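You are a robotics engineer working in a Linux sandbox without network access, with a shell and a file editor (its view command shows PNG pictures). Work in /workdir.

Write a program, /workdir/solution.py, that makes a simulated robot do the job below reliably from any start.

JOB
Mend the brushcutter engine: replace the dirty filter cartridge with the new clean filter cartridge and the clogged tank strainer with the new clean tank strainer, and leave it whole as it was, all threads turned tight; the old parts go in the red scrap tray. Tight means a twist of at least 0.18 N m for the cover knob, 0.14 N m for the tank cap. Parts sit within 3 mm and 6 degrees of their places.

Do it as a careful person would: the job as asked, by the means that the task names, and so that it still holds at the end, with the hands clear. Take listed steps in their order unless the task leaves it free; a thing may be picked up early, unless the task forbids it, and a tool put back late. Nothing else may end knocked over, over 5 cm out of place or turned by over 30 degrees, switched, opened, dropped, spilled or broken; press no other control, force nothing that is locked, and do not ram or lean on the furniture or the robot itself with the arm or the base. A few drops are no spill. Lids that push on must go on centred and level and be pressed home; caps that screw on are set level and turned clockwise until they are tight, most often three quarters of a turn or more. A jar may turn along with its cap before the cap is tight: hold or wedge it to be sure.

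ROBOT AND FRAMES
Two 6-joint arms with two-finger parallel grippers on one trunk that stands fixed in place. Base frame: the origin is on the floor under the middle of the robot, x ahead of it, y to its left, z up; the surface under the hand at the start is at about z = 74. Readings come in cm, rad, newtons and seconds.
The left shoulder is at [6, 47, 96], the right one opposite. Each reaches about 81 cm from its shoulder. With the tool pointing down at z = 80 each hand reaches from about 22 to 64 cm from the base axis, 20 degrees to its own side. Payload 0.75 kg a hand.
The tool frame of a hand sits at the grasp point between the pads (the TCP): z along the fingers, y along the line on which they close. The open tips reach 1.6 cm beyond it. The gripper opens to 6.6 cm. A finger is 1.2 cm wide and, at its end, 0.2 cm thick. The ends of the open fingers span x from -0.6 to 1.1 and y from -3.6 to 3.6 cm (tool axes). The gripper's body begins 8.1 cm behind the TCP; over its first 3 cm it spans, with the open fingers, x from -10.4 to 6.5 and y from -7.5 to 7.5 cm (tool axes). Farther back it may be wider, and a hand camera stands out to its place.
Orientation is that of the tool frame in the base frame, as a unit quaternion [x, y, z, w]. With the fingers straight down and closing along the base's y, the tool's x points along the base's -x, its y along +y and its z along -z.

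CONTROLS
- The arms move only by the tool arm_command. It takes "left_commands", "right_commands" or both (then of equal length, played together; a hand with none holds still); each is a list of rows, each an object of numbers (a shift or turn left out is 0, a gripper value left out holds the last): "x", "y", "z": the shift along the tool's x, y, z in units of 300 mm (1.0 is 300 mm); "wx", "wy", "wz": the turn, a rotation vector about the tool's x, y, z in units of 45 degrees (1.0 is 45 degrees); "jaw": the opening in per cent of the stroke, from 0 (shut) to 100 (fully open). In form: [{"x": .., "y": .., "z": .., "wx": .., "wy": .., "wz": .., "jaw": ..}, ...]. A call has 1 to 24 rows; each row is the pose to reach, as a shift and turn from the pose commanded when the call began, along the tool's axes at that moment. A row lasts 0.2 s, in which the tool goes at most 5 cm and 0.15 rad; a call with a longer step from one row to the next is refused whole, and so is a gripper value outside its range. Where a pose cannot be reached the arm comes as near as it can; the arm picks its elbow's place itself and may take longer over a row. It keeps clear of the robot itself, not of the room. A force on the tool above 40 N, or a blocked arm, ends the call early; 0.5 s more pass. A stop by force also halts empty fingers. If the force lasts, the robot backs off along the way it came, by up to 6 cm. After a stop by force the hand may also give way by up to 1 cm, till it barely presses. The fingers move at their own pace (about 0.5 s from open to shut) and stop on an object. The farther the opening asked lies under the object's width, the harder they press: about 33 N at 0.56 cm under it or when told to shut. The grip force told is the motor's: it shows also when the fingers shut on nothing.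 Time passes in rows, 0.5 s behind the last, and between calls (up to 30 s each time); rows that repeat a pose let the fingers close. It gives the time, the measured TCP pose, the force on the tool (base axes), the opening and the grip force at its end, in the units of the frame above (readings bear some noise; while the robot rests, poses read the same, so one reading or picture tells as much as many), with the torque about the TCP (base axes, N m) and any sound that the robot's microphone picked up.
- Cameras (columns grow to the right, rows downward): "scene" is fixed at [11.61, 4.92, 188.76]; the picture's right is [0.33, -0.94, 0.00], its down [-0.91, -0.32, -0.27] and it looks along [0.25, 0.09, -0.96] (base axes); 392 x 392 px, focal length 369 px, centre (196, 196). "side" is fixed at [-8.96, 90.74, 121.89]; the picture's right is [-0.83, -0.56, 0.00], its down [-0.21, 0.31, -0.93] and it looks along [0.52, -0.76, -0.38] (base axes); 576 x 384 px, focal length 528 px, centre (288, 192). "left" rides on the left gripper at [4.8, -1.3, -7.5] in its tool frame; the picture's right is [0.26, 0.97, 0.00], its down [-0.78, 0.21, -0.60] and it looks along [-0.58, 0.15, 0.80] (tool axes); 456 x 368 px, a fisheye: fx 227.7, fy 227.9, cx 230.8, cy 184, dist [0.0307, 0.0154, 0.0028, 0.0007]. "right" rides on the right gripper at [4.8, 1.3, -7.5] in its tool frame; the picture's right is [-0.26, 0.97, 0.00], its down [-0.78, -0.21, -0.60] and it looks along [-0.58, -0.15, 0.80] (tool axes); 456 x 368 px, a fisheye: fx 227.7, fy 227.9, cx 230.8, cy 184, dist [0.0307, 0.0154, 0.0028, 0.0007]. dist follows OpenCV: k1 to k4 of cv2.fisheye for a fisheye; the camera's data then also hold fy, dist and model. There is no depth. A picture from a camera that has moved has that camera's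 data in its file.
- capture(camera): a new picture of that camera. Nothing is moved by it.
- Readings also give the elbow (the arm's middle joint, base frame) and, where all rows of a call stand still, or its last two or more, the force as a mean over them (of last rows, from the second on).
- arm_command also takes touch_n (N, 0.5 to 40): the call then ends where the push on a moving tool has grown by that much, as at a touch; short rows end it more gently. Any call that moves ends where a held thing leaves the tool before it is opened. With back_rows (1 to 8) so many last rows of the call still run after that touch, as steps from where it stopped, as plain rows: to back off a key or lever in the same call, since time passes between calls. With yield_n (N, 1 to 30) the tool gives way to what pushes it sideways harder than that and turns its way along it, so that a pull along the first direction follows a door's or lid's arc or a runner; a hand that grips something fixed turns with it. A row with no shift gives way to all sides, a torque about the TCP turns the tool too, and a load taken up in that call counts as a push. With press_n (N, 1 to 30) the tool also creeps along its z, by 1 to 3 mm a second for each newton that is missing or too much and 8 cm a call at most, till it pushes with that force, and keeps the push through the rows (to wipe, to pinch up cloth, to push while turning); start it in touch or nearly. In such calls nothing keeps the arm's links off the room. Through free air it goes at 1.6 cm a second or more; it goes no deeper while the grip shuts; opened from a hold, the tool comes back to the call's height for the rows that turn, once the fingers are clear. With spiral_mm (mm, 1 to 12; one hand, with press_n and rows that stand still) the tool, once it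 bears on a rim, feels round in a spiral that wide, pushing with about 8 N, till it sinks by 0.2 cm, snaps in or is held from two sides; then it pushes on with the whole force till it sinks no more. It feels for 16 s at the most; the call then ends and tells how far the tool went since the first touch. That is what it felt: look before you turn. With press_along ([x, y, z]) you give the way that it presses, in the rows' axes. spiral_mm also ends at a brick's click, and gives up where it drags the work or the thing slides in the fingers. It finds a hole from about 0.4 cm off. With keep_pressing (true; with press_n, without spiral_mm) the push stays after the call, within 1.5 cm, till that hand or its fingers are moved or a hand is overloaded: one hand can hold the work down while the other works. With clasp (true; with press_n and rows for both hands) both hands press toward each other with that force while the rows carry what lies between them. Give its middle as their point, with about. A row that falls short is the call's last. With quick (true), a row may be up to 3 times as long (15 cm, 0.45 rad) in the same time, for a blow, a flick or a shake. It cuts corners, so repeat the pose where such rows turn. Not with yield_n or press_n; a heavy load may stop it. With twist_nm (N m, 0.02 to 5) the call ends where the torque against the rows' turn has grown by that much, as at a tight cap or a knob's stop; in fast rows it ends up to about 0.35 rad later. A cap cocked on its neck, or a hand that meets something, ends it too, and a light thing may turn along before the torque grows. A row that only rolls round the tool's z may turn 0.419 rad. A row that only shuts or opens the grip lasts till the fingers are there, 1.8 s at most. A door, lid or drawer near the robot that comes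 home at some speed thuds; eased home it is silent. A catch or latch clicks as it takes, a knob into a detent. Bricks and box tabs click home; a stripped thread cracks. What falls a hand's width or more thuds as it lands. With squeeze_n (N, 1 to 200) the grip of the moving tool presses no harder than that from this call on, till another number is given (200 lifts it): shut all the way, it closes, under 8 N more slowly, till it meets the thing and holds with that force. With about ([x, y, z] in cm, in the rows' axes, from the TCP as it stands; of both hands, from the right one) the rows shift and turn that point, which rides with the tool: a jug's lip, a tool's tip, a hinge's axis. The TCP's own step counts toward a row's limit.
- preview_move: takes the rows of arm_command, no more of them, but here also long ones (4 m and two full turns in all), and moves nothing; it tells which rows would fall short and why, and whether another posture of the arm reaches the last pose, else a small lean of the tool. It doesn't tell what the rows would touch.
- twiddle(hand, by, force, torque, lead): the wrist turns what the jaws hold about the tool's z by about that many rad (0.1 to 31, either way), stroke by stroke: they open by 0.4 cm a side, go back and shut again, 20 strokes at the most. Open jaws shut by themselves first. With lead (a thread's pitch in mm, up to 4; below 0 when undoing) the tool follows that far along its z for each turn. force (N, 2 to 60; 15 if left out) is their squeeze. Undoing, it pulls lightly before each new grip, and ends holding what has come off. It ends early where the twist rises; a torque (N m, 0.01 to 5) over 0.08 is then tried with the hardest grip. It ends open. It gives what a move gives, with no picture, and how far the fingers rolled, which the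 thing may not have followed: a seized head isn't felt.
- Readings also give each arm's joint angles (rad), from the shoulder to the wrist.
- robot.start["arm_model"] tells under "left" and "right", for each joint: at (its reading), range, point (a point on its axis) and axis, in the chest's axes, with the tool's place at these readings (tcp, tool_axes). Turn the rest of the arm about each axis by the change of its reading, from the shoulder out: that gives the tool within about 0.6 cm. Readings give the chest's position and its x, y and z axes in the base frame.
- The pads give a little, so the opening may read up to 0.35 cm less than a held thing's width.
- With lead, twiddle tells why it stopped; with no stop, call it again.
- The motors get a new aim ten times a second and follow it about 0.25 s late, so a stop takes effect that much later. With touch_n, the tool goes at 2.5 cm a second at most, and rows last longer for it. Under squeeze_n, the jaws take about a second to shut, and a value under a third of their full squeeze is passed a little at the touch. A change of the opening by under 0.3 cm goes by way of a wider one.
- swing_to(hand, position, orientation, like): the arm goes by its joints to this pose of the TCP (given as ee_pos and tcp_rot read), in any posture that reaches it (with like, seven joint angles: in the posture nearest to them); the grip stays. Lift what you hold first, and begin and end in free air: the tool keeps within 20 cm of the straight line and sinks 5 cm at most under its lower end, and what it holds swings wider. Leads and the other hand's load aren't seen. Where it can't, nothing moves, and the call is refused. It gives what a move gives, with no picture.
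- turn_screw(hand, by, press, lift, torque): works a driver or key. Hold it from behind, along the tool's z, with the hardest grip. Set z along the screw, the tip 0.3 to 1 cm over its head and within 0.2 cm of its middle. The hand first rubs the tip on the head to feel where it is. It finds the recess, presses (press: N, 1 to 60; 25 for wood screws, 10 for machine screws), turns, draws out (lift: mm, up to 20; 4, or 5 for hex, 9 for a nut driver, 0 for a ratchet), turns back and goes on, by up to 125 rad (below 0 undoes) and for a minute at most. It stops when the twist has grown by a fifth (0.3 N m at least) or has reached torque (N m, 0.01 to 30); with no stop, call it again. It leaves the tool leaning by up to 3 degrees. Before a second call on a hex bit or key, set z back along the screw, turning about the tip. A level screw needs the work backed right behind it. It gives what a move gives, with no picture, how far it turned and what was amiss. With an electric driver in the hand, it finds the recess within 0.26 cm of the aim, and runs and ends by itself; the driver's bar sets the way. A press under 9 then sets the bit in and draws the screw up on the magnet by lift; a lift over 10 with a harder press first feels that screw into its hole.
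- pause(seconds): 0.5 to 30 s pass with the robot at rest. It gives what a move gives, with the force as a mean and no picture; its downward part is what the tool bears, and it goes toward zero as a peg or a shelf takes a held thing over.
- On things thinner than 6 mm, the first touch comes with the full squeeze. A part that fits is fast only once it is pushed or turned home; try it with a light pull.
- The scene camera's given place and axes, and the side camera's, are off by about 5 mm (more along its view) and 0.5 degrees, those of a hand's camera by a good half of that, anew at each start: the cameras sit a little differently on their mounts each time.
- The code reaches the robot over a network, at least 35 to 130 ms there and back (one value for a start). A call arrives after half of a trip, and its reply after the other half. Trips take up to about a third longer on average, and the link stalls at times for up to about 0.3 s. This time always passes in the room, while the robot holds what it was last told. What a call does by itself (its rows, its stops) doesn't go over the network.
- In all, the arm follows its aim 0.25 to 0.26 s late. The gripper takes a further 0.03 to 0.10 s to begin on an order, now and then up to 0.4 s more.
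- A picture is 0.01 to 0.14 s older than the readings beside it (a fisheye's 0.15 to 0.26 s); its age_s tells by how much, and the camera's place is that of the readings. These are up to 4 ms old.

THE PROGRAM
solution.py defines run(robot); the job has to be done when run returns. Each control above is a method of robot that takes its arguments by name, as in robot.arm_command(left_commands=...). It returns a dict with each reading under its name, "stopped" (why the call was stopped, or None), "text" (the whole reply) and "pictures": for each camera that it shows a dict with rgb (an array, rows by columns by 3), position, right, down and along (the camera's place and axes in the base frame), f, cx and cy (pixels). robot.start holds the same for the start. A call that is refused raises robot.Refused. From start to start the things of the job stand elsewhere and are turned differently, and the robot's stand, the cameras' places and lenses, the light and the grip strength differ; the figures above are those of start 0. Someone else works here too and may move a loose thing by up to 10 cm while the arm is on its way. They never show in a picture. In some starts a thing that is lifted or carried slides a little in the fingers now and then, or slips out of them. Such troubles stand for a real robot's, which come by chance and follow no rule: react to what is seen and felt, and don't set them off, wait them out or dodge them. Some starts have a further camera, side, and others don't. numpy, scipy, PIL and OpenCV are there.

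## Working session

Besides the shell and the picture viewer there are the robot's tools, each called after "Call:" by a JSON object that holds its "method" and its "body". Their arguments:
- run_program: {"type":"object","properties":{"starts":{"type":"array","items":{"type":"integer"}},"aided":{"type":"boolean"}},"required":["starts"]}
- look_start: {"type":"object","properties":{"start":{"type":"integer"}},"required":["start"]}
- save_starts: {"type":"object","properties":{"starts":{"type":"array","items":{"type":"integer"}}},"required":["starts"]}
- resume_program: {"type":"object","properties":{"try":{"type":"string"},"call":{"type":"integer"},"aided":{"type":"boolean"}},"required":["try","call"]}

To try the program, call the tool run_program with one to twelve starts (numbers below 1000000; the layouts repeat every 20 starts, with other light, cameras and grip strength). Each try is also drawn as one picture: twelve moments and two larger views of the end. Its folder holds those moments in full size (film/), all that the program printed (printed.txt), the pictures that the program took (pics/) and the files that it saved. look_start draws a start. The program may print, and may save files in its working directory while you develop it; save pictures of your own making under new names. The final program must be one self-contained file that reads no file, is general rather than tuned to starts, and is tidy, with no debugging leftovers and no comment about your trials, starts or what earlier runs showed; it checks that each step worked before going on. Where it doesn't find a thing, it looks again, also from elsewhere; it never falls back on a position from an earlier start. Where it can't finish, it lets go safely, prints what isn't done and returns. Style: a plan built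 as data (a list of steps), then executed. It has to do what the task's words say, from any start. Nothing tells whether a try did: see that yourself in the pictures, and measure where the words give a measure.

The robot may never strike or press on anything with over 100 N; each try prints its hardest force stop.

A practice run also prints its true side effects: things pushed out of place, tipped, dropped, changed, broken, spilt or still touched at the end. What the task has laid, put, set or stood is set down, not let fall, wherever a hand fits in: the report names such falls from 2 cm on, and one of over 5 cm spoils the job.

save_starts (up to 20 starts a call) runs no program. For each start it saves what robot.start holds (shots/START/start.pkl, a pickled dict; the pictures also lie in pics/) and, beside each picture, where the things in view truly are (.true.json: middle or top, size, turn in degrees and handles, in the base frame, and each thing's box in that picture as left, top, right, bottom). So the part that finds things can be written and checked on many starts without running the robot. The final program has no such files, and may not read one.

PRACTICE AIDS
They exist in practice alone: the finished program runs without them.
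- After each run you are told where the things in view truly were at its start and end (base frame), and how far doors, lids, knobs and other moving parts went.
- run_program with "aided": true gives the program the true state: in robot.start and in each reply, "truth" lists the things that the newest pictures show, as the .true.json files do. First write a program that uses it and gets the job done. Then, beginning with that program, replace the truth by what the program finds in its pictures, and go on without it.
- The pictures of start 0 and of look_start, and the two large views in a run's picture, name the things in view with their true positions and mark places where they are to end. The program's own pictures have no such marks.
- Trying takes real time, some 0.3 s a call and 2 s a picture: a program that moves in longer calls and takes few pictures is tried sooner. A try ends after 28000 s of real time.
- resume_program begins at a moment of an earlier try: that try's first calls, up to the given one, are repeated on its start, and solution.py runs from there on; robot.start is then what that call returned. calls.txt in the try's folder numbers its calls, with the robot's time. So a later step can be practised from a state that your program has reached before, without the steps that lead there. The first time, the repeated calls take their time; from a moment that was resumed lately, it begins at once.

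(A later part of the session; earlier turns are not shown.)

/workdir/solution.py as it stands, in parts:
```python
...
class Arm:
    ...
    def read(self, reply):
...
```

```bash
cd /workdir && sed -n 1020,1512p solution.py
```

```text
            pose = self.part.grasp(arm, self.top, lean, swivel, self.place == PERCHED)
            stretch, hand = arm.stretch(pose), pose.outer(HAND)
            if stretch < EASY_REACH and self.scene.above(self.tight, hand):
                intrusion = np.max(ROBOT_FRONT - hand[hand[:, 2] < ROBOT_TOP, 0], initial=0)
                cramped = intrusion + (not self.scene.above(self.wide, hand))
                awkward = 3 * abs(lean) + abs(swivel - self.scene.favoured_swivel) + 20 * abs(pose.R[2, 1])
                cost = 2 * cramped + awkward + 0.5 * max(stretch - 55, 0)
                lifted = pose.raised(self.rise + 1.5) if self.rise else arm.in_reach(pose.raised(5))
                yield cost, swivel, (pose, pose.toward(lifted, 0.5), lifted)

    def plain_grip(self, arm, lean):
        stances = sorted(self.stances(arm, lean), key=lambda stance: stance[0])
        return next((Grip(arm, lean, swivel, 0, cost) for cost, swivel, poses in stances if arm.reaches(*poses)), None)

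    def turning_grip(self, arm, lean):
        swivels = np.array([swivel for _, swivel, poses in self.stances(arm, lean) if arm.reaches(*poses)])
        arc = max(np.split(swivels, np.flatnonzero(np.diff(swivels) > 11 * DEG) + 1), key=len)
        if len(arc) < 5:
            return None
        return Grip(arm, lean, arc.mean(), np.ptp(arc) / 2, 8 * lean ** 2 + 0.2 * self.thread.length / np.ptp(arc))


class Router:
    """Finds out which hand carries a part, and by way of which spot on the bench if neither reaches both ends."""

    LEANS = np.radians([0, 10, 15, 20, 25, 30, 35, 40])

    def __init__(self, scene, arms):
        self.scene, self.arms = scene, arms

    def takes(self, part):
        """The grips with which the part can be taken where it is."""
        site = Site(self.scene, part, part.place, part.pose.p)
        return [grip for arm, lean in product(self.arms, self.LEANS) if (grip := site.grip(arm, lean))]

    def targets(self, part, place):
        if place == ON_ENGINE:
            return [Site(self.scene, part, place, self.scene.seated(part))]
        others = [thing.pose.p for thing in self.scene.things.values() if thing.place == IN_TRAY and thing is not part]
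        points = self.scene.tray.pose.outer([(x, y, 0) for x in (-2.8, 2.8) for y in (-2.8, 2.8)])
        return [Site(self.scene, part, place, np.r_[point[:2], BENCH + Scene.TRAY_FLOOR + part.height])
                for point in points if all(length((point - other)[:2]) > 6.5 for other in others)]

    def spots(self, part, arms):
        """Free sites on the bench for these arms, best first; the few that both arms reach are kept for handing over."""
        points, room = self.scene.free_spots(part)
        away = {arm: length((points - arm.shoulder)[:, :2]) for arm in self.arms}
        ways = self.scene.cells(np.linspace(part.pose.p, points, 30))
        over_things = (self.scene.heights(1, [part])[tuple(ways.T)] > BENCH).mean(1)
        costs = 0.6 * np.maximum(5 - room, 0) + (0.04 + 0.1 * over_things) * length(points - part.pose.p)
        costs += sum(0.25 * np.maximum(abs(away[arm] - 45) - 9, 0) for arm in arms)
        costs += sum(0.25 * np.maximum(72 - away[arm], 0) for arm in self.arms if arm not in arms)
        for k in np.argsort(costs)[:150]:
            yield Site(self.scene, part, ON_BENCH, points[k] + part.height * UP, costs[k])

    @staticmethod
    def leg(takes, sites):
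        """The cheapest way to carry a part to one of the sites without a change of grip, or None."""
        legs = [SimpleNamespace(take=take, site=site, put=put, cost=take.cost + put.cost + site.cost)
                for take in takes for site in sites if (put := site.grip(take.arm, take.lean))]
        return min(legs, key=lambda leg: leg.cost, default=None)

    def first_leg(self, part, place, takes):
        arms = {min(takes, key=lambda take: take.cost).arm} if takes else set()
        targets = [] if place == ON_BENCH else self.targets(part, place)
        ends = [grip for site, arm, lean in product(targets, self.arms, self.LEANS) if (grip := site.grip(arm, lean))]
        if not takes or (place != ON_BENCH and not ends):
            raise Failed(f"no hand can bring the {part.name} to its place")
        if ends:
            arms.add(min(ends, key=lambda end: end.cost).arm)

        def stopover(spot):
            leg = self.leg(takes, [spot])
            if leg and ends:
                onward = self.leg(ends, [spot])
                leg.cost += 2 + onward.cost if onward else np.inf
            return leg

        direct = self.leg(takes, targets)
        stopovers = (leg for leg in map(stopover, self.spots(part, arms)) if leg and leg.cost < np.inf)
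        legs = [direct] if direct else list(islice(stopovers, 12))
        if not legs:
            raise Failed(f"there is no room for the {part.name} on the bench")
        return min(legs, key=lambda leg: leg.cost)


# ---------------------------------------------------------------- the work

@dataclass
class Hold:
    """A part in a hand: how far the tool leans against the part's axis, and where the part's top is in the tool's frame."""

    arm: Arm
    part: Thing
    lean: float
    top: np.ndarray
    firm: bool = True

    @property
    def pose(self):
        return Pose(self.top, FINGERS_DOWN @ turn([0, self.lean, 0]))

    @property
    def empty(self):
        return self.arm.opening < 0.5

    def tool_at(self, top, swivel):
        R = self.arm.aimed(top, self.lean, swivel)
        return Pose(top - R @ self.top, R)

    def measure(self, picture):
        """See how the part sits in the fingers, in which it may have slid or swung."""
        if self.empty or (self.firm and not self.part.fills(self.arm)):
            raise Failed(f"the {self.part.name} has slipped")
        poses = []
        for swing, slide in product((0, 12, -12, 25, -25), (0, 0.6, 1.2, -0.6)):
            guess = picture.tool * self.pose.turned([0, swing * DEG, 0], PINCH) * Pose(-slide * UP)
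            pose = self.part.best_fit(picture, [guess], tilt=0.1)
            if pose and abs(picture.tool.inner(pose.p)[1]) < 0.3:
                poses.append(pose)
                if pose.score > 0.6:
                    break
        if poses:
            seen = picture.tool.inverse() * max(poses, key=lambda pose: pose.score)
            self.top, self.lean = seen.p, np.arctan2(-seen.R[0, 2], -seen.R[2, 2])


class Job:
    """The skills that the plan's steps call for."""

    # Where each hand goes to look over the bench, with lean and swivel in degrees; it rests at the last place.
    VIEWS = {
        "left": [((27, 33, 106), 0, -10), ((44, 34, 100), 0, 70), ((44, 30, 100), 0, -70), ((42, 16, 98), 30, 0),
                 ((26, 22, 106), 0, -20), ((44, 8, 99), 25, 30), ((40, 26, 98), 0, 20), ((48, 38, 98), 0, 25),
                 ((46, 52, 100), 0, -15), ((28, 48, 106), 0, 0)],
        "right": [((34, -24, 108), 0, 0), ((36, -10, 99), 0, -70), ((38, -10, 99), 0, 70), ((44, -4, 98), 32, 0),
                  ((28, -2, 104), 0, 0), ((46, -12, 100), 10, 25), ((42, -32, 104), 0, -10), ((28, -48, 106), 0, 0)],
    }

    def __init__(self, robot):
        self.robot = robot
        self.arms = [Arm(robot, side) for side in self.VIEWS]
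        self.scene = Scene()
        self.router = Router(self.scene, self.arms)
        self.pictures = [Picture(robot.start["pictures"][arm.side], arm) for arm in self.arms]
        self.calibrated = False
        self.hold = None

    # ---- moving about

    def holding(self, arm):
        return self.hold is not None and self.hold.arm is arm

    def clear(self, arm, ground, pose):
        """Whether the hand and its load stay over the map at this pose."""
        load = self.hold.part.hull(self.hold.pose) if self.holding(arm) else HAND[:1]
        return self.scene.above(ground, pose.outer(np.vstack([HAND, load])))

    def over(self, arm, ground, pose):
        """The pose, raised till it is clear."""
        poses = (arm.in_reach(pose.raised(by)) for by in range(30))
        return next((pose for pose in poses if self.clear(arm, ground, pose)), arm.in_reach(pose.raised(30)))

    def travel(self, arm, goal):
        """Go up, across and down, no higher than it takes, with the other arm out of the way."""
        for other in self.arms:
            if other is not arm:
                self.rest(other)
        self.fly(arm, goal)

    def fly(self, arm, goal):
        ground, ends = self.scene.skyline(), (arm.pose, goal)
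        if length((goal.p - arm.pose.p)[:2]) + 10 * length(arm.pose.error_to(goal)[3:]) < 1:
            return arm.move(goal)
        for level in np.arange(BENCH + 8, BENCH + 34, 2):
            corners = [arm.in_reach(end.raised(level - end.p[2])) if level > end.p[2] else end for end in ends]
            path = corners[:1] + arm.line(*corners, step=1.5)
            if all(self.clear(arm, ground, pose) for pose in path) and arm.reaches(*path[::2]):
                break
        corners = [corner for corner, end in zip(corners, ends) if corner is not end]
        return arm.move(*corners, goal, step=2.5 if self.holding(arm) else 3.5, swing=0.12 if self.holding(arm) else 0.25)

    def view_pose(self, arm, view, shift=(0, 0, 0)):
        point, lean, swivel = np.add(view[0], shift), view[1] * DEG, view[2] * DEG
        return self.over(arm, self.scene.skyline(), Pose(point, arm.aimed(point, lean, swivel)))

    def rest(self, arm):
        home = self.VIEWS[arm.side][-1]
        if length(arm.pose.p - home[0]) > 8:
            self.fly(arm, self.view_pose(arm, home))

    # ---- looking

    def views(self, arm):
        """The arm's usual views, after some round the place on its side where a thing is sought."""
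        sought = self.scene.sought
        near = sought and abs(sought.pose.p[1] - arm.shoulder[1]) < 52
        points = circle(5, BENCH + 22, 3) + (sought.pose.p[0] - 4, sought.pose.p[1], 0) if near else []
        return [(point, 0, 0) for point in points] + self.VIEWS[arm.side]

    def survey(self, attempt):
        """Look over the bench with both hands, from other places at each attempt."""
        shift = min(attempt, 1) * np.array([3 * np.cos(2.4 * attempt), 4 * np.sin(2.4 * attempt), 1])
        self.scene.known, pictures = False, []
        for arm in self.arms:
            for view in self.views(arm):
                self.travel(arm, self.view_pose(arm, view, shift))
                pictures.append(self.look(arm))
        if self.calibrated:
            return self.scene.update(pictures)
        self.pictures += pictures
        for arm in self.arms:
            find_mount(arm, [picture for picture in self.pictures if picture.arm is arm])
        spots, doubt = calibrate(self.arms, self.pictures[-2 * len(pictures):])
        if doubt > 0.6 * DEG:
            raise Failed("the pictures show too little to calibrate the arms")
        self.scene.update(pictures)
        self.scene.note_clutter(spots)
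        self.calibrated = True

    def look(self, arm):
        picture = arm.look()
        if self.holding(arm):
            self.hold.measure(picture)
            picture.hide(self.hold.part.hull(picture.tool * self.hold.pose))
        return picture

    def locate(self, thing, picture):
        if pose := thing.seen_near(picture, thing.pose):
            return self.scene.note(thing, pose)
        if thing.width and (pose := thing.seen_askew(picture)):
            thing.place, thing.pose = PERCHED, pose
            raise Missed(f"the {thing.name} is askew")
        self.scene.sought = thing
        raise Failed(f"the {thing.name} isn't where it was expected")

    def look_past_load(self, arm, near, points):
        """Take a picture from the pose close to the given one at which the held part hides least of the points."""
        trial, ground = self.look(arm), self.scene.skyline()

        def merit(pose):
            trial.pose = pose * arm.mount
            return trial.colours(points)[1].mean() - 0.02 * length(pose.p - near.p) - (not arm.reaches(pose))

        side = near.R[:, 1]
        shifts = [across * side + ahead * np.cross(side, UP) + up * UP
                  for across, ahead, up in product((0, -5, 5, -9, 9), (0, 3, -3), (0, 4, 10))]
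        self.travel(arm, max((self.over(arm, ground, near.shifted(shift)) for shift in shifts), key=merit))
        return self.look(arm)

    # ---- taking and putting

    def reach_for(self, part, grip, swivel):
        """Bring the open fingers round the part, by a look from close by."""
        def grasp():
            return part.grasp(arm, part.pose.p, grip.lean, swivel, part.place == PERCHED)

        arm = grip.arm
        for _ in range(3):
            before = part.pose.p
            self.travel(arm, arm.stand_off(grasp()))
            self.locate(part, self.look(arm))
            if length(part.pose.p - before) < 0.7:
                break
        arm.approach(grasp(), 0.2)

    def pinch(self, arm, part, force=SQUEEZE):
        arm.jaws(0, force)
        if not part.fills(arm):
            self.scene.sought = part
            raise Failed(f"the fingers missed the {part.name}")

    def let_go(self, arm, part):
        """Open, back off and see where the part stands."""
        arm.ease()
        arm.jaws(STROKE)
        arm.move(arm.stand_off(arm.pose), step=1)
        self.locate(part, self.look(arm))

    def take(self, part, grip):
        arm, seated = grip.arm, part.place == ON_ENGINE
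        self.reach_for(part, grip, grip.swivel - grip.swing)
        self.pinch(arm, part)
        top = arm.pose.inner(part.pose.p) * (1, 0, 1)
        if seated and part.thread:
            self.unscrew(part, grip)
        elif not arm.lift(1):
            self.scene.sought = part
            raise Failed(f"the {part.name} is stuck")
        self.hold, part.place = Hold(arm, part, grip.lean, top), IN_HAND
        free = BENCH + part.level + part.rise + 1.2 if seated else part.pose.p[2] + 2
        arm.move(arm.pose.raised(max(free - arm.pose.outer(top)[2], 0.5)), step=0.8)

    def inspect(self, site, grip):
        """Look at the site again just before the part goes there."""
        arm, part, scene = grip.arm, site.part, self.scene
        near = self.hold.tool_at(site.top, grip.swivel).raised(site.rise + 2)
        if site.place == ON_BENCH:
            patch = site.top + np.vstack([circle(r, -part.height) for r in np.arange(0.5, part.shape.radius + 1, 0.5)])
            colours, seen = self.look_past_load(arm, near, patch).colours(patch)
            if (seen & ~scene.wood[arm].fits(colours)).mean() > 0.2:
                scene.shunned.append(site.top)
                raise Failed(f"the spot for the {part.name} isn't free")
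            return
        base = scene.tray if site.place == IN_TRAY else scene.stack(part.seat)[-1]
        before = base.pose.p
        self.locate(base, self.look_past_load(arm, near, base.pose.outer(base.shape.points)))
        site.top = site.top + (base.pose.p - before) * (1, 1, 0)

    def put(self, site, grip):
        arm, part, hold, seat = grip.arm, site.part, self.hold, site.place == ON_ENGINE
        self.inspect(site, grip)
        self.travel(arm, hold.tool_at(site.top, grip.swivel).raised(site.rise + 1.5))
        self.look(arm)
        goal = hold.tool_at(site.top, grip.swivel)
        proud = site.thread.pitch * site.thread.length / TURN if site.thread else 0
        arm.approach(goal.raised(0.6 + part.mouth * seat), 0.12 if seat else 0.4)
        down = arm.lower(goal.raised(proud), RUBS if seat else ())
        if not down or (seat and length((arm.pose.p - goal.p)[:2]) > 0.45):
            arm.move(goal.raised(site.rise + 1.5), step=0.8)
            self.scene.shunned.append(site.top)
            raise Missed(f"the {part.name} doesn't go down")
        self.hold, part.place, part.pose = None, site.place, Pose(site.top + proud * UP)
        if site.thread:
            site.thread.undone = site.thread.length
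        self.let_go(arm, part)
        if seat and (abs(part.pose.p - site.top - proud * UP) > (0.4, 0.4, 0.45)).any():
            raise Missed(f"the {part.name} doesn't sit right")

    def bring(self, part, place):
        """Carry the part to a place, by way of the bench where it needs the other hand or a new grip."""
        for _ in range(4):
            takes = [Grip(self.hold.arm, self.hold.lean, 0, 0, 0)] if self.hold else self.router.takes(part)
            leg = self.router.first_leg(part, ON_BENCH if self.hold and not self.hold.firm else place, takes)
            if not self.hold:
                self.take(part, leg.take)
            self.put(leg.site, leg.put)
            if part.place == place:
                return
        raise Failed(f"the {part.name} isn't {place}")

    # ---- threads

    def helix(self, arm, part, angle, step):
        """Poses that turn the pinched part along its thread, anticlockwise."""
        start = arm.pose
        axis = start.outer(start.inner(part.pose.p) * (1, 0, 1))
        angles = np.linspace(0, angle, int(abs(angle) / step) + 2)[1:]
        return [start.turned(a * UP, axis).raised(part.thread.pitch * a / TURN) for a in angles]

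    def stroke(self, arm, part, angle, **options):
        """Turn the pinched part, slowly near the tight end of its thread, and count how far it is undone."""
        before, near_tight = arm.swivel(arm.pose), part.thread.undone + min(angle, 0) < 0.6
        try:
            arm.guide(self.helix(arm, part, angle, 0.07 if near_tight else 0.13), **options)
        finally:
            part.thread.undone = min(part.thread.undone + arm.swivel(arm.pose) - before, part.thread.length)

    def regrip(self, part, grip, swivel, force=SQUEEZE):
        """Let go, swing round the part to the swivel, look at it and pinch it again."""
        arm, thread = grip.arm, part.thread
        arm.jaws(STROKE)
        part.pose = Pose(self.scene.seated(part) + max(thread.undone, 0) / TURN * thread.pitch * UP)
        now = arm.swivel(arm.pose)
        swivels = np.linspace(now, swivel, int(abs(swivel - now) / 0.28) + 2)[1:]
        arm.move(*(part.grasp(arm, part.pose.p, grip.lean, s) for s in swivels), swing=0.33, rest=2)
        self.scene.note(part, part.seen_near(self.look(arm), part.pose) or part.pose)
        goal = part.grasp(arm, part.pose.p, grip.lean, swivel)
        if length(goal.p - arm.pose.p) > 0.3:
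            arm.approach(goal, 0.2)
        self.pinch(arm, part, force)

    def unscrew(self, part, grip):
        """Undo the pinched part stroke by stroke, till a light pull lifts it."""
        arm, thread = grip.arm, part.thread
        for _ in range(int((thread.length + 1.5 * TURN) / (2 * grip.swing)) + 1):
            self.stroke(arm, part, 2 * grip.swing)
            if thread.undone >= thread.length and part.fills(arm):
                if arm.lift(0.8):
                    return
                arm.guide([arm.pose.raised(-0.4)])
            self.regrip(part, grip, grip.swivel - grip.swing)
        raise Failed(f"the {part.name} doesn't come off")

    def wrench(self, part, grip):
        """Turn on by small steps with the full grip; tells whether the twist got well beyond tight."""
        arm, swing = grip.arm, min(grip.swing, 35 * DEG)
        self.regrip(part, grip, grip.swivel + swing, FULL_SQUEEZE)
        arm.guide([arm.pose])
        for pose in self.helix(arm, part, -2 * swing, 3.5 * DEG):
            arm.follow([pose], onward=True)
            if arm.twist_about(part.pose.p) > 2.5 * part.thread.tight:
                return True
        return False

    # ---- the plan's verbs

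    def take_off(self, part):
        if part.place != ON_BENCH:
            self.bring(part, ON_BENCH)

    def scrap(self, part):
        if part.place != IN_TRAY:
            self.bring(part, IN_TRAY)

    def fit(self, part):
        self.bring(part, ON_ENGINE)

    def tighten(self, part):
        if part.place != ON_ENGINE:
            self.fit(part)
        grip = min(self.router.takes(part), key=lambda grip: grip.cost, default=None)
        if grip is None:
            raise Failed(f"no hand can turn the {part.name}")
        arm, thread = grip.arm, part.thread
        self.reach_for(part, grip, grip.swivel + grip.swing)
        self.pinch(arm, part)
        while thread.undone > -1.5 * TURN:
            if thread.undone > thread.length - TURN / 2:
                arm.lower(arm.pose)
            try:
                self.stroke(arm, part, -2 * grip.swing, twist_nm=0.15)
            except Resisted:
                if self.wrench(part, grip):
                    thread.undone = 0
                    break
            self.regrip(part, grip, grip.swivel + grip.swing)
        part.pose = Pose(self.scene.seated(part))
        self.let_go(arm, part)
        if thread.undone or part.pose.p[2] > BENCH + part.level + 0.35:
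            thread.undone = thread.length
            self.fit(part)
            raise Missed(f"the {part.name} didn't run down its thread")

    # ---- running the plan

    def recover(self):
        """After a failure: keep a part that is still held, let go of anything else, and rise clear of the work."""
        for arm in self.arms:
            if self.holding(arm):
                arm.jaws(0)
                self.hold.firm = self.hold.part.fills(arm)
                if self.hold.empty:
                    part = self.scene.sought = self.hold.part
                    self.hold, part.place, part.pose = None, LOST, Pose(arm.pose.p)
            if not self.holding(arm):
                arm.jaws(STROKE)
            arm.guide([arm.pose])
            safe = self.over(arm, self.scene.skyline(), arm.pose)
            if safe.p[2] > arm.pose.p[2] + 0.5:
                arm.move(safe, step=1.5)

    def perform(self, verb, name):
        """Do a step of the plan; tells whether it worked."""
        scene = self.scene
        for attempt, swivel in enumerate(ATTEMPTS):
            scene.favoured_swivel = swivel * DEG
            try:
                if attempt:
                    self.recover()
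                if scene.at(LOST) or not scene.known:
                    self.survey(attempt)
                for part in scene.at(LOST):
                    raise Failed(f"the {part.name} is lost")
                getattr(self, verb.replace(" ", "_"))(scene.things[name])
                return True
            except (Failed, self.robot.Refused) as failure:
                scene.known &= isinstance(failure, Missed)
                print(f"{verb} {name}: {failure}")
        return False

    def finish(self, tidy):
        """Leave the hands empty and clear of the work."""
        for attempt in range(3):
            try:
                if attempt or not tidy:
                    self.recover()
                if self.hold:
                    self.survey(attempt)
                    self.bring(self.hold.part, ON_BENCH)
                for arm in self.arms:
                    self.rest(arm)
                return
            except (Failed, self.robot.Refused) as failure:
                print(f"clearing the hands: {failure}")


def run(robot):
    job, steps = Job(robot), list(PLAN)
    while steps and job.perform(*steps[0]):
        steps.pop(0)
    job.finish(tidy=not steps)
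    print("Not done: " + "; ".join(map(" ".join, steps)) if steps else "Done: both parts are renewed and the engine is closed.")
```

```bash
cd /workdir && python -c "
import ast,sys
s=open('solution.py').read(); ast.parse(s)
print(max(map(len,s.splitlines())))
import re
print(re.findall(r'open\(|pickle|np\.load|imread|imwrite|truth|np\.save',s))
" && md5sum solution.py && cp solution.py tmp/final_026.py
```

```text
132
[]
79fc9b3c4f15ec452fcd5b314ad2f3da  solution.py
```

Call:
{"method": "run_program", "body": {"starts": [242,243,246,251,253,255,256,257,240,241,244,245], "aided": false}}

```text
start 242: the program ran to its end; ended at 1540 s after 871 calls; force stops 0; side effects: none; picture: runs/026_start242/film.png
truly, at the start (base frame, cm): brushcutter engine middle [47.1, 6.1, 83.1], turned -84.0 degrees; clean filter cartridge middle [31.3, 18.4, 75.7], turned 120.0 degrees; clean tank strainer middle [42.7, 43.2, 76.1], turned -178.0 degrees; filter cover middle [48.1, -3.8, 86.5], turned -84.0 degrees; cover knob middle [48.2, -3.8, 90.5], turned -84.0 degrees; tank cap middle [44.5, 16.4, 84.1], turned -84.0 degrees; engine scrap top [49.9, -23.3, 74.4], turned -64.0 degrees; service parts tray middle [44.9, 33.1, 74.6], turned -92.0 degrees; red scrap tray middle [49.9, -23.3, 75.5], turned -64.0 degrees
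truly, at the end (base frame, cm): brushcutter engine middle [47.2, 5.7, 83.1], turned -84.0 degrees; clean filter cartridge middle [48.3, -4.1, 85.8], turned 157.0 degrees; clean tank strainer middle [44.7, 15.9, 82.9], turned 139.0 degrees; filter cover middle [48.3, -4.2, 86.5], turned -83.0 degrees; cover knob middle [48.3, -4.3, 90.5], turned -103.0 degrees; tank cap middle [44.7, 16.0, 84.1], turned -108.0 degrees; dirty filter cartridge middle [46.4, -21.9, 76.1], turned -100.0 degrees; clogged tank strainer middle [56.4, -23.4, 76.5], turned -73.0 degrees; engine scrap top [50.0, -23.3, 74.4], turned -64.0 degrees; service parts tray middle [44.9, 33.1, 74.6], turned -92.0 degrees
Done: both parts are renewed and the engine is closed.

start 243: the program ran to its end; ended at 1367 s after 788 calls; force stops 0; side effects: none; picture: runs/026_start243/film.png
truly, at the start (base frame, cm): brushcutter engine middle [38.9, 8.6, 83.1], turned -92.0 degrees; clean filter cartridge middle [29.4, 29.9, 75.7], turned 89.0 degrees; clean tank strainer middle [58.1, 42.2, 76.1], turned 165.0 degrees; filter cover middle [38.6, -1.3, 86.5], turned -92.0 degrees; cover knob middle [38.6, -1.3, 90.5], turned -92.0 degrees; tank cap middle [37.8, 19.2, 84.1], turned -92.0 degrees; engine scrap top [50.7, -22.4, 74.4], turned -122.0 degrees; red scrap tray middle [50.7, -22.4, 75.5], turned -122.0 degrees; service parts tray middle [42.5, 34.0, 74.6], turned -90.0 degrees
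truly, at the end (base frame, cm): brushcutter engine middle [38.9, 8.4, 83.1], turned -92.0 degrees; clean filter cartridge middle [38.5, -1.6, 85.8], turned 160.0 degrees; clean tank strainer middle [37.7, 19.0, 82.9], turned 109.0 degrees; filter cover middle [38.4, -1.6, 86.5], turned -98.0 degrees; cover knob middle [38.5, -1.5, 90.5], turned 171.0 degrees; tank cap middle [37.8, 19.0, 84.1], turned -114.0 degrees; dirty filter cartridge middle [51.7, -26.1, 76.1], turned -163.0 degrees; clogged tank strainer middle [49.9, -18.4, 76.5], turned -143.0 degrees; engine scrap top [50.7, -22.4, 74.4], turned -122.0 degrees; service parts tray middle [42.5, 34.0, 74.6], turned -90.0 degrees
Done: both parts are renewed and the engine is closed.

start 246: the program ran to its end; ended at 1873 s after 1028 calls; force stops 0; side effects: none; picture: runs/026_start246/film.png
truly, at the start (base frame, cm): brushcutter engine middle [45.4, 7.6, 83.1], turned -101.0 degrees; clean filter cartridge middle [47.3, 35.4, 76.1], turned -92.0 degrees; clean tank strainer middle [30.0, 28.8, 76.1], turned -66.0 degrees; filter cover middle [43.6, -2.2, 86.5], turned -101.0 degrees; cover knob middle [43.6, -2.2, 90.5], turned -101.0 degrees; tank cap middle [45.9, 18.2, 84.1], turned -101.0 degrees; engine scrap top [38.7, -22.9, 74.4], turned -83.0 degrees; red scrap tray middle [38.7, -22.9, 75.5], turned -83.0 degrees; service parts tray middle [44.0, 35.5, 74.6], turned -92.0 degrees
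truly, at the end (base frame, cm): brushcutter engine middle [45.3, 7.3, 83.1], turned -101.0 degrees; clean filter cartridge middle [43.6, -2.5, 85.8], turned -49.0 degrees; clean tank strainer middle [45.9, 17.8, 82.9], turned -105.0 degrees; filter cover middle [43.5, -2.5, 86.5], turned -106.0 degrees; cover knob middle [43.5, -2.5, 90.5], turned -144.0 degrees; tank cap middle [45.8, 17.9, 84.1], turned -114.0 degrees; dirty filter cartridge middle [35.7, -20.3, 76.1], turned -139.0 degrees; clogged tank strainer middle [42.2, -25.2, 76.5], turned -111.0 degrees; engine scrap top [38.7, -22.9, 74.4], turned -83.0 degrees; service parts tray middle [44.0, 35.5, 74.6], turned -92.0 degrees; red scrap tray middle [38.7, -22.9, 75.5], turned -83.0 degrees
tighten tank cap: the tank cap isn't where it was expected
Done: both parts are renewed and the engine is closed.

start 251: the program ran to its end; ended at 1637 s after 955 calls; force stops 0; side effects: none; picture: runs/026_start251/film.png
truly, at the start (base frame, cm): brushcutter engine middle [44.1, 6.1, 83.1], turned -103.0 degrees; clean filter cartridge middle [41.6, 38.7, 76.1], turned 174.0 degrees; clean tank strainer middle [33.5, 42.9, 76.1], turned -162.0 degrees; filter cover middle [41.8, -3.6, 86.5], turned -103.0 degrees; cover knob middle [41.8, -3.6, 90.5], turned -103.0 degrees; tank cap middle [45.0, 16.7, 84.1], turned -103.0 degrees; engine scrap top [48.2, -23.9, 74.4], turned -70.0 degrees; red scrap tray middle [48.2, -23.9, 75.5], turned -70.0 degrees; service parts tray middle [41.2, 34.8, 74.6], turned -84.0 degrees
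truly, at the end (base frame, cm): brushcutter engine middle [44.1, 6.0, 83.1], turned -103.0 degrees; clean filter cartridge middle [41.8, -3.8, 85.8], turned 94.0 degrees; clean tank strainer middle [45.0, 16.6, 82.9], turned 138.0 degrees; filter cover middle [41.8, -3.7, 86.5], turned -124.0 degrees; cover knob middle [41.8, -3.8, 90.5], turned -83.0 degrees; tank cap middle [45.0, 16.5, 84.1], turned -138.0 degrees; dirty filter cartridge middle [44.8, -22.1, 76.1], turned -152.0 degrees; clogged tank strainer middle [52.1, -25.4, 76.5], turned -88.0 degrees; engine scrap top [48.2, -23.9, 74.4], turned -70.0 degrees; service parts tray middle [41.2, 34.8, 74.6], turned -84.0 degrees; red scrap tray middle [48.2, -23.9, 75.5], turned -70.0 degrees
fit filter cover: the filter cover isn't where it was expected
Done: both parts are renewed and the engine is closed.

start 253: the program ran to its end; ended at 1752 s after 954 calls; force stops 0; side effects: none; picture: runs/026_start253/film.png
truly, at the start (base frame, cm): brushcutter engine middle [47.0, 6.1, 83.1], turned -101.0 degrees; clean filter cartridge middle [54.1, 28.4, 75.7], turned 169.0 degrees; clean tank strainer middle [29.4, 31.5, 76.1], turned 92.0 degrees; filter cover middle [45.1, -3.7, 86.5], turned -101.0 degrees; cover knob middle [45.1, -3.7, 90.5], turned -101.0 degrees; tank cap middle [47.5, 16.7, 84.1], turned -101.0 degrees; engine scrap top [43.2, -23.5, 74.4], turned -84.0 degrees; red scrap tray middle [43.2, -23.5, 75.5], turned -84.0 degrees; service parts tray middle [42.5, 34.0, 74.6], turned -90.0 degrees
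truly, at the end (base frame, cm): brushcutter engine middle [47.1, 5.6, 83.1], turned -100.0 degrees; clean filter cartridge middle [45.5, -4.2, 85.8], turned -161.0 degrees; clean tank strainer middle [47.5, 16.2, 82.9], turned 58.0 degrees; filter cover middle [45.4, -4.2, 86.5], turned -104.0 degrees; cover knob middle [45.4, -4.2, 90.5], turned -56.0 degrees; tank cap middle [47.5, 16.2, 84.1], turned -136.0 degrees; dirty filter cartridge middle [40.0, -20.8, 76.1], turned -142.0 degrees; clogged tank strainer middle [46.5, -25.9, 76.5], turned 153.0 degrees; engine scrap top [43.2, -23.5, 74.4], turned -84.0 degrees; service parts tray middle [42.5, 34.0, 74.6], turned -90.0 degrees; red scrap tray middle [43.2, -23.5, 75.5], turned -84.0 degrees
scrap clogged strainer: the clogged strainer isn't where it was expected
Done: both parts are renewed and the engine is closed.

start 255: the program ran to its end; ended at 2132 s after 1229 calls; force stops 0; side effects: none; picture: runs/026_start255/film.png
truly, at the start (base frame, cm): brushcutter engine middle [47.9, 8.1, 83.1], turned -95.0 degrees; clean filter cartridge middle [30.4, 19.7, 75.7], turned 98.0 degrees; clean tank strainer middle [54.0, 28.1, 76.1], turned -12.0 degrees; filter cover middle [47.0, -1.9, 86.5], turned -95.0 degrees; cover knob middle [47.0, -1.9, 90.5], turned -95.0 degrees; tank cap middle [47.4, 18.6, 84.1], turned -95.0 degrees; engine scrap top [44.6, -21.9, 74.4], turned -60.0 degrees; red scrap tray middle [44.6, -21.9, 75.5], turned -60.0 degrees; service parts tray middle [42.5, 34.0, 74.6], turned -90.0 degrees
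truly, at the end (base frame, cm): brushcutter engine middle [48.1, 7.8, 83.1], turned -94.0 degrees; clean filter cartridge middle [47.3, -2.1, 85.8], turned 157.0 degrees; clean tank strainer middle [47.5, 18.4, 82.9], turned -54.0 degrees; filter cover middle [47.3, -2.1, 86.5], turned -111.0 degrees; cover knob middle [47.3, -2.2, 90.5], turned -86.0 degrees; tank cap middle [47.4, 18.4, 84.1], turned -123.0 degrees; dirty filter cartridge middle [40.8, -20.6, 76.1], turned -86.0 degrees; clogged tank strainer middle [48.7, -22.7, 76.5], turned -177.0 degrees; engine scrap top [44.6, -21.8, 74.4], turned -60.0 degrees; service parts tray middle [42.5, 34.0, 74.6], turned -90.0 degrees; red scrap tray middle [44.6, -21.8, 75.5], turned -60.0 degrees
fit filter cover: stopped in row 8 (right hand): the held thing left the tool; the commanded pose is now the measured one
fit cover knob: the cover knob isn't where it was expected
fit cover knob: the cover knob isn't where it was expected
Done: both parts are renewed and the engine is closed.

start 256: the program ran to its end; ended at 1424 s after 794 calls; force stops 0; side effects: none; picture: runs/026_start256/film.png
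truly, at the start (base frame, cm): brushcutter engine middle [39.6, 7.5, 83.1], turned -97.0 degrees; clean filter cartridge middle [30.1, 42.1, 75.7], turned -89.0 degrees; clean tank strainer middle [45.0, 43.7, 76.1], turned 47.0 degrees; filter cover middle [38.5, -2.5, 86.5], turned -97.0 degrees; cover knob middle [38.5, -2.5, 90.5], turned -97.0 degrees; tank cap middle [39.4, 18.1, 84.1], turned -97.0 degrees; engine scrap top [48.6, -25.2, 74.4], turned -56.0 degrees; red scrap tray middle [48.6, -25.2, 75.5], turned -56.0 degrees; service parts tray middle [42.5, 34.0, 74.6], turned -90.0 degrees
truly, at the end (base frame, cm): brushcutter engine middle [39.7, 7.5, 83.1], turned -96.0 degrees; clean filter cartridge middle [38.6, -2.6, 85.8], turned -54.0 degrees; clean tank strainer middle [39.4, 18.0, 82.9], turned -19.0 degrees; filter cover middle [38.6, -2.4, 86.5], turned -100.0 degrees; cover knob middle [38.6, -2.5, 90.5], turned 143.0 degrees; tank cap middle [39.3, 18.1, 84.1], turned -120.0 degrees; dirty filter cartridge middle [44.6, -24.5, 76.1], turned -150.0 degrees; clogged tank strainer middle [52.8, -26.0, 76.5], turned -105.0 degrees; engine scrap top [48.6, -25.2, 74.4], turned -56.0 degrees; service parts tray middle [42.5, 34.0, 74.6], turned -90.0 degrees; red scrap tray middle [48.6, -25.2, 75.5], turned -56.0 degrees
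Done: both parts are renewed and the engine is closed.

start 257: the program ran to its end; ended at 1844 s after 984 calls; force stops 0; side effects: none; picture: runs/026_start257/film.png
truly, at the start (base frame, cm): brushcutter engine middle [50.7, 11.0, 83.1], turned -99.0 degrees; clean filter cartridge middle [46.6, 37.7, 76.1], turned 111.0 degrees; clean tank strainer middle [40.8, 46.3, 76.5], turned 137.0 degrees; filter cover middle [49.2, 1.1, 86.5], turned -99.0 degrees; cover knob middle [49.2, 1.1, 90.5], turned -99.0 degrees; tank cap middle [50.9, 21.6, 84.1], turned -99.0 degrees; engine scrap top [52.7, -17.7, 74.4], turned -76.0 degrees; red scrap tray middle [52.7, -17.7, 75.5], turned -76.0 degrees; service parts tray middle [45.2, 42.0, 74.6], turned -79.0 degrees
truly, at the end (base frame, cm): brushcutter engine middle [49.7, 10.8, 83.1], turned -103.0 degrees; clean filter cartridge middle [47.5, 1.0, 85.8], turned 83.0 degrees; clean tank strainer middle [50.6, 21.3, 82.9], turned 67.0 degrees; filter cover middle [47.5, 1.1, 86.5], turned -110.0 degrees; cover knob middle [47.4, 1.0, 90.5], turned -119.0 degrees; tank cap middle [50.5, 21.4, 84.1], turned -127.0 degrees; dirty filter cartridge middle [55.1, -14.1, 76.1], turned -92.0 degrees; clogged tank strainer middle [50.6, -21.0, 76.5], turned -173.0 degrees; engine scrap top [52.7, -17.7, 74.4], turned -76.0 degrees; service parts tray middle [45.2, 42.0, 74.6], turned -79.0 degrees
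Done: both parts are renewed and the engine is closed.

start 240: the program ran to its end; ended at 1550 s after 858 calls; force stops 0; side effects: none; picture: runs/026_start240/film.png
truly, at the start (base frame, cm): brushcutter engine middle [37.3, 7.6, 83.1], turned -86.0 degrees; clean filter cartridge middle [50.4, 30.7, 75.7], turned -38.0 degrees; clean tank strainer middle [24.9, 42.4, 76.1], turned 33.0 degrees; filter cover middle [38.1, -2.3, 86.5], turned -86.0 degrees; cover knob middle [38.1, -2.3, 90.5], turned -86.0 degrees; tank cap middle [35.0, 18.0, 84.1], turned -86.0 degrees; engine scrap top [44.4, -21.7, 74.4], turned -117.0 degrees; service parts tray middle [37.5, 34.0, 74.6], turned -90.0 degrees; red scrap tray middle [44.4, -21.7, 75.5], turned -117.0 degrees
truly, at the end (base frame, cm): brushcutter engine middle [37.3, 7.5, 83.1], turned -86.0 degrees; clean tank strainer middle [35.1, 17.8, 82.9], turned -8.0 degrees; filter cover middle [38.1, -2.4, 86.5], turned -86.0 degrees; cover knob middle [38.0, -2.5, 90.5], turned -52.0 degrees; tank cap middle [35.0, 17.9, 84.1], turned -129.0 degrees; dirty filter cartridge middle [45.8, -25.4, 76.1], turned -163.0 degrees; clogged tank strainer middle [43.2, -17.7, 76.5], turned -120.0 degrees; engine scrap top [44.4, -21.7, 74.4], turned -117.0 degrees; service parts tray middle [37.5, 34.0, 74.6], turned -90.0 degrees; red scrap tray middle [44.4, -21.7, 75.5], turned -117.0 degrees
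Done: both parts are renewed and the engine is closed.

start 241: the program ran to its end; ended at 1385 s after 834 calls; force stops 0; side effects: none; picture: runs/026_start241/film.png
truly, at the start (base frame, cm): brushcutter engine middle [43.4, 7.5, 83.1], turned -104.0 degrees; clean filter cartridge middle [30.7, 30.4, 75.7], turned 107.0 degrees; clean tank strainer middle [47.4, 35.8, 76.5], turned 97.0 degrees; filter cover middle [40.9, -2.2, 86.5], turned -104.0 degrees; cover knob middle [40.9, -2.2, 90.5], turned -104.0 degrees; tank cap middle [44.5, 18.0, 84.1], turned -104.0 degrees; engine scrap top [49.2, -24.8, 74.4], turned -84.0 degrees; red scrap tray middle [49.2, -24.8, 75.5], turned -84.0 degrees; service parts tray middle [42.5, 34.0, 74.6], turned -90.0 degrees
truly, at the end (base frame, cm): brushcutter engine middle [43.2, 7.3, 83.1], turned -105.0 degrees; clean filter cartridge middle [40.8, -2.4, 85.8], turned 155.0 degrees; clean tank strainer middle [44.5, 17.8, 82.9], turned 35.0 degrees; filter cover middle [40.7, -2.3, 86.5], turned -106.0 degrees; cover knob middle [40.7, -2.3, 90.5], turned -61.0 degrees; tank cap middle [44.5, 17.9, 84.1], turned -127.0 degrees; dirty filter cartridge middle [46.2, -22.3, 76.1], turned -144.0 degrees; clogged tank strainer middle [52.9, -27.1, 76.5], turned -84.0 degrees; engine scrap top [49.2, -24.8, 74.4], turned -84.0 degrees; service parts tray middle [42.5, 34.0, 74.6], turned -90.0 degrees; red scrap tray middle [49.2, -24.8, 75.5], turned -84.0 degrees
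Done: both parts are renewed and the engine is closed.

start 244: the program ran to its end; ended at 1730 s after 924 calls; force stops 0; side effects: none; picture: runs/026_start244/film.png
truly, at the start (base frame, cm): brushcutter engine middle [47.0, 11.0, 83.1], turned -101.0 degrees; clean filter cartridge middle [29.9, 33.3, 75.7], turned 11.0 degrees; clean tank strainer middle [30.9, 42.5, 76.1], turned -117.0 degrees; filter cover middle [45.1, 1.2, 86.5], turned -101.0 degrees; cover knob middle [45.1, 1.2, 90.5], turned -101.0 degrees; tank cap middle [47.5, 21.6, 84.1], turned -101.0 degrees; engine scrap top [47.6, -20.6, 74.4], turned -84.0 degrees; red scrap tray middle [47.6, -20.6, 75.5], turned -84.0 degrees; service parts tray middle [45.0, 40.6, 74.6], turned -83.0 degrees
truly, at the end (base frame, cm): brushcutter engine middle [46.2, 11.1, 83.1], turned -103.0 degrees; clean filter cartridge middle [44.0, 1.4, 85.8], turned -1.0 degrees; clean tank strainer middle [47.3, 21.6, 82.9], turned -178.0 degrees; filter cover middle [43.9, 1.5, 86.5], turned -107.0 degrees; cover knob middle [43.9, 1.4, 90.5], turned -134.0 degrees; tank cap middle [47.2, 21.7, 84.1], turned -126.0 degrees; dirty filter cartridge middle [50.5, -17.4, 76.1], turned -149.0 degrees; clogged tank strainer middle [45.6, -23.6, 76.5], turned -139.0 degrees; engine scrap top [47.7, -20.6, 74.4], turned -84.0 degrees; service parts tray middle [45.0, 40.6, 74.6], turned -83.0 degrees
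Done: both parts are renewed and the engine is closed.

start 245: the program ran to its end; ended at 2182 s after 1110 calls; force stops 0; side effects: none; picture: runs/026_start245/film.png
truly, at the start (base frame, cm): brushcutter engine middle [43.7, 11.5, 83.1], turned -81.0 degrees; clean filter cartridge middle [36.4, 35.6, 75.7], turned 155.0 degrees; clean tank strainer middle [42.0, 43.8, 76.5], turned -8.0 degrees; filter cover middle [45.3, 1.6, 86.5], turned -81.0 degrees; cover knob middle [45.3, 1.6, 90.5], turned -81.0 degrees; tank cap middle [40.5, 21.6, 84.1], turned -81.0 degrees; engine scrap top [43.6, -19.2, 74.4], turned -115.0 degrees; red scrap tray middle [43.6, -19.2, 75.5], turned -115.0 degrees; service parts tray middle [48.3, 39.2, 74.6], turned -99.0 degrees
truly, at the end (base frame, cm): brushcutter engine middle [43.4, 11.5, 83.1], turned -82.0 degrees; clean filter cartridge middle [44.9, 1.6, 85.8], turned -165.0 degrees; clean tank strainer middle [40.5, 21.6, 82.9], turned -50.0 degrees; filter cover middle [44.8, 1.6, 86.5], turned 90.0 degrees; cover knob middle [44.7, 1.6, 90.5], turned -13.0 degrees; tank cap middle [40.4, 21.6, 84.1], turned -111.0 degrees; dirty filter cartridge middle [47.4, -17.8, 76.1], turned -98.0 degrees; clogged tank strainer middle [40.1, -20.5, 76.5], turned -136.0 degrees; engine scrap top [43.7, -19.2, 74.4], turned -115.0 degrees; service parts tray middle [48.2, 39.2, 74.6], turned -98.0 degrees
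fit cover knob: the cover knob isn't where it was expected
Done: both parts are renewed and the engine is closed.
```

View /workdir/runs/026_start240/film.png

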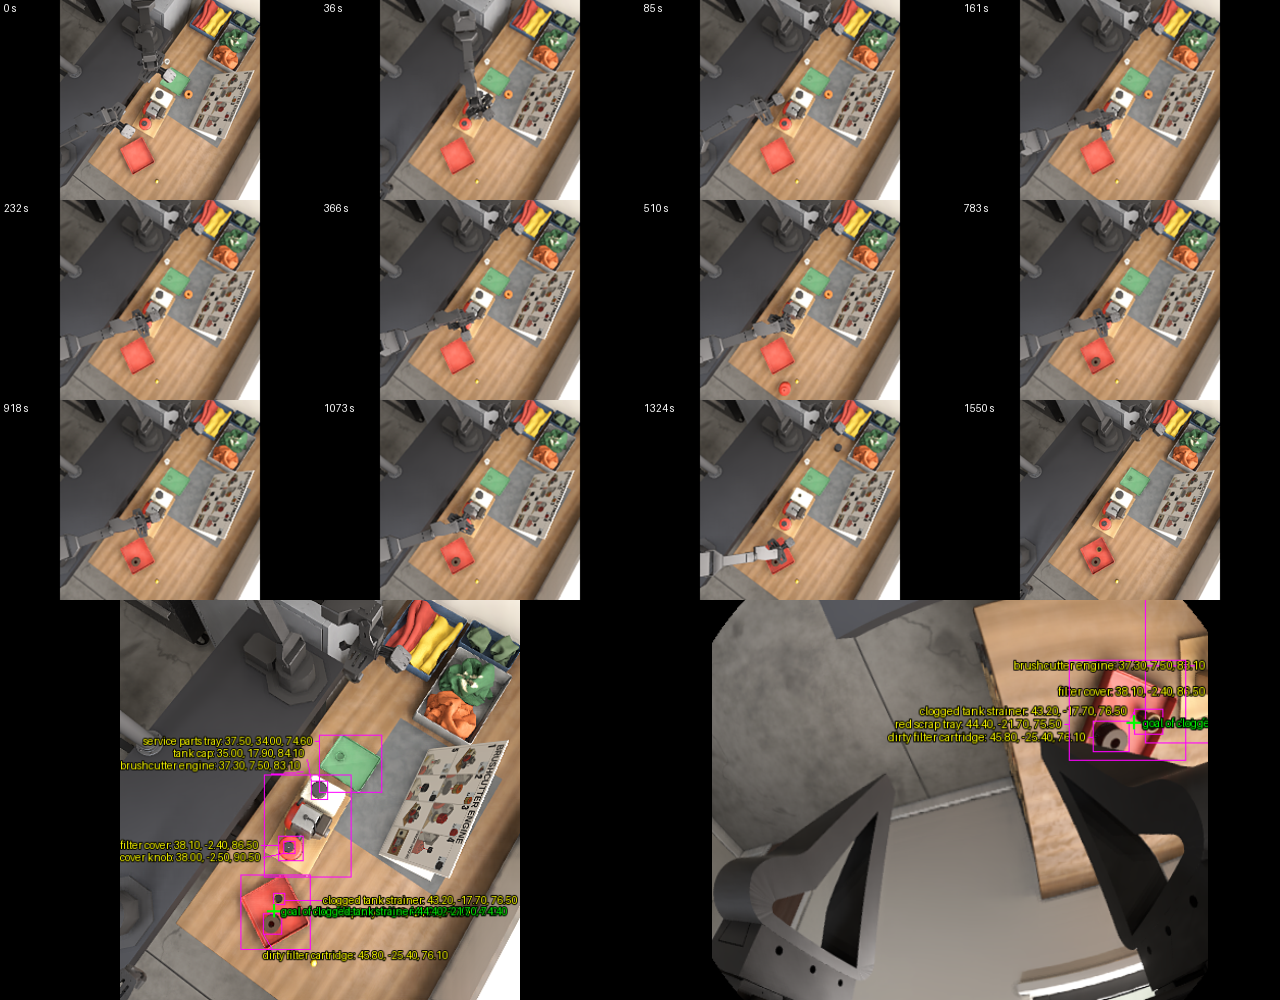

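View /workdir/runs/026_start242/film.png

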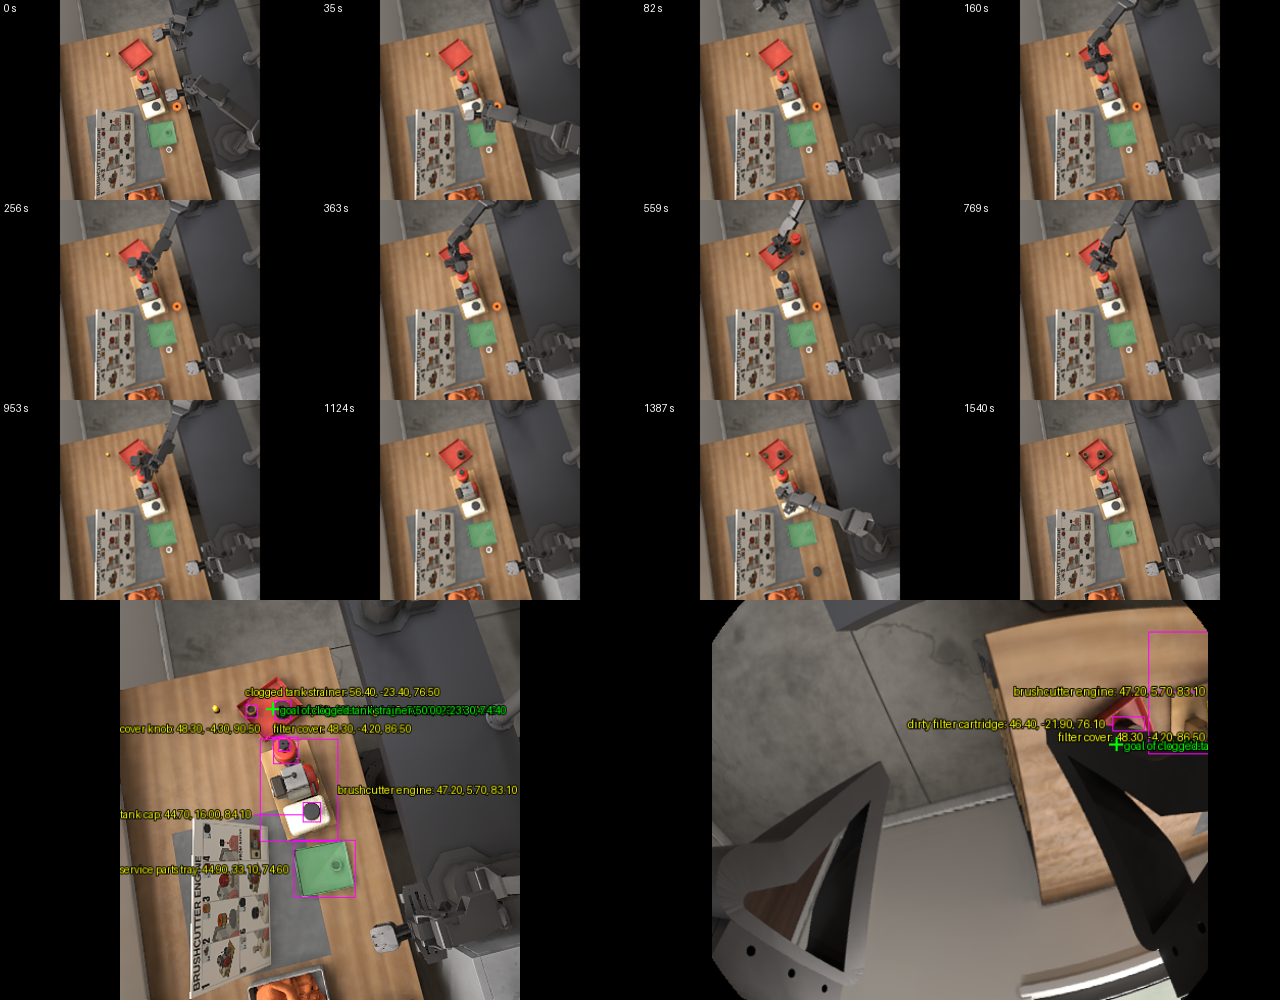

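```bash
cd /workdir && ls runs/026_start242 && ls runs/026_start242/pics | wc -l && head -30 runs/026_start242/calls.txt && cat dev/sheet.py && df -h . | tail -1
```

```text
calls.txt
film
film.png
pics
printed.txt
solution.py
252
1 3.2 s arm_command
2 4.8 s arm_command
3 6.0 s pause
4 7.2 s pause
5 7.3 s capture
6 9.5 s arm_command
7 10.7 s pause
8 11.9 s pause
9 13.1 s pause
10 13.2 s capture
11 16.2 s arm_command
12 17.4 s pause
13 17.5 s capture
14 19.3 s arm_command
15 20.5 s pause
16 20.6 s capture
17 22.7 s arm_command
18 23.9 s pause
19 25.1 s pause
20 26.3 s pause
21 26.4 s capture
22 28.8 s arm_command
23 30.1 s pause
24 30.1 s capture
25 32.2 s arm_command
26 33.4 s pause
27 34.6 s pause
28 34.7 s capture
29 36.5 s arm_command
30 37.7 s pause
import sys,glob,cv2,numpy as np,os
def sheet(files,cols=4,k=1.0,out='tmp/a.png',crop=None):
    ims=[]
    for f in files:
        im=cv2.imread(f) if isinstance(f,str) else f
        if crop: im=im[crop[1]:crop[3],crop[0]:crop[2]]
        im=cv2.resize(im,None,fx=k,fy=k,interpolation=cv2.INTER_CUBIC if k>1 else cv2.INTER_AREA)
        if isinstance(f,str): cv2.putText(im,os.path.basename(f)[:-4],(5,15),0,0.5,(0,255,255),1)
        ims.append(im)
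    H=max(i.shape[0] for i in ims); W=max(i.shape[1] for i in ims)
    cols=min(cols,len(ims)); rows=-(-len(ims)//cols); S=np.zeros((rows*H,cols*W,3),np.uint8)
    for n,i in enumerate(ims): S[n//cols*H:n//cols*H+i.shape[0],n%cols*W:n%cols*W+i.shape[1]]=i
    cv2.imwrite(out,S)
if __name__=='__main__':
    sheet(sys.argv[3:],int(sys.argv[1]),float(sys.argv[2]))
/dev/vda        252G   14G   68G  17% /
```

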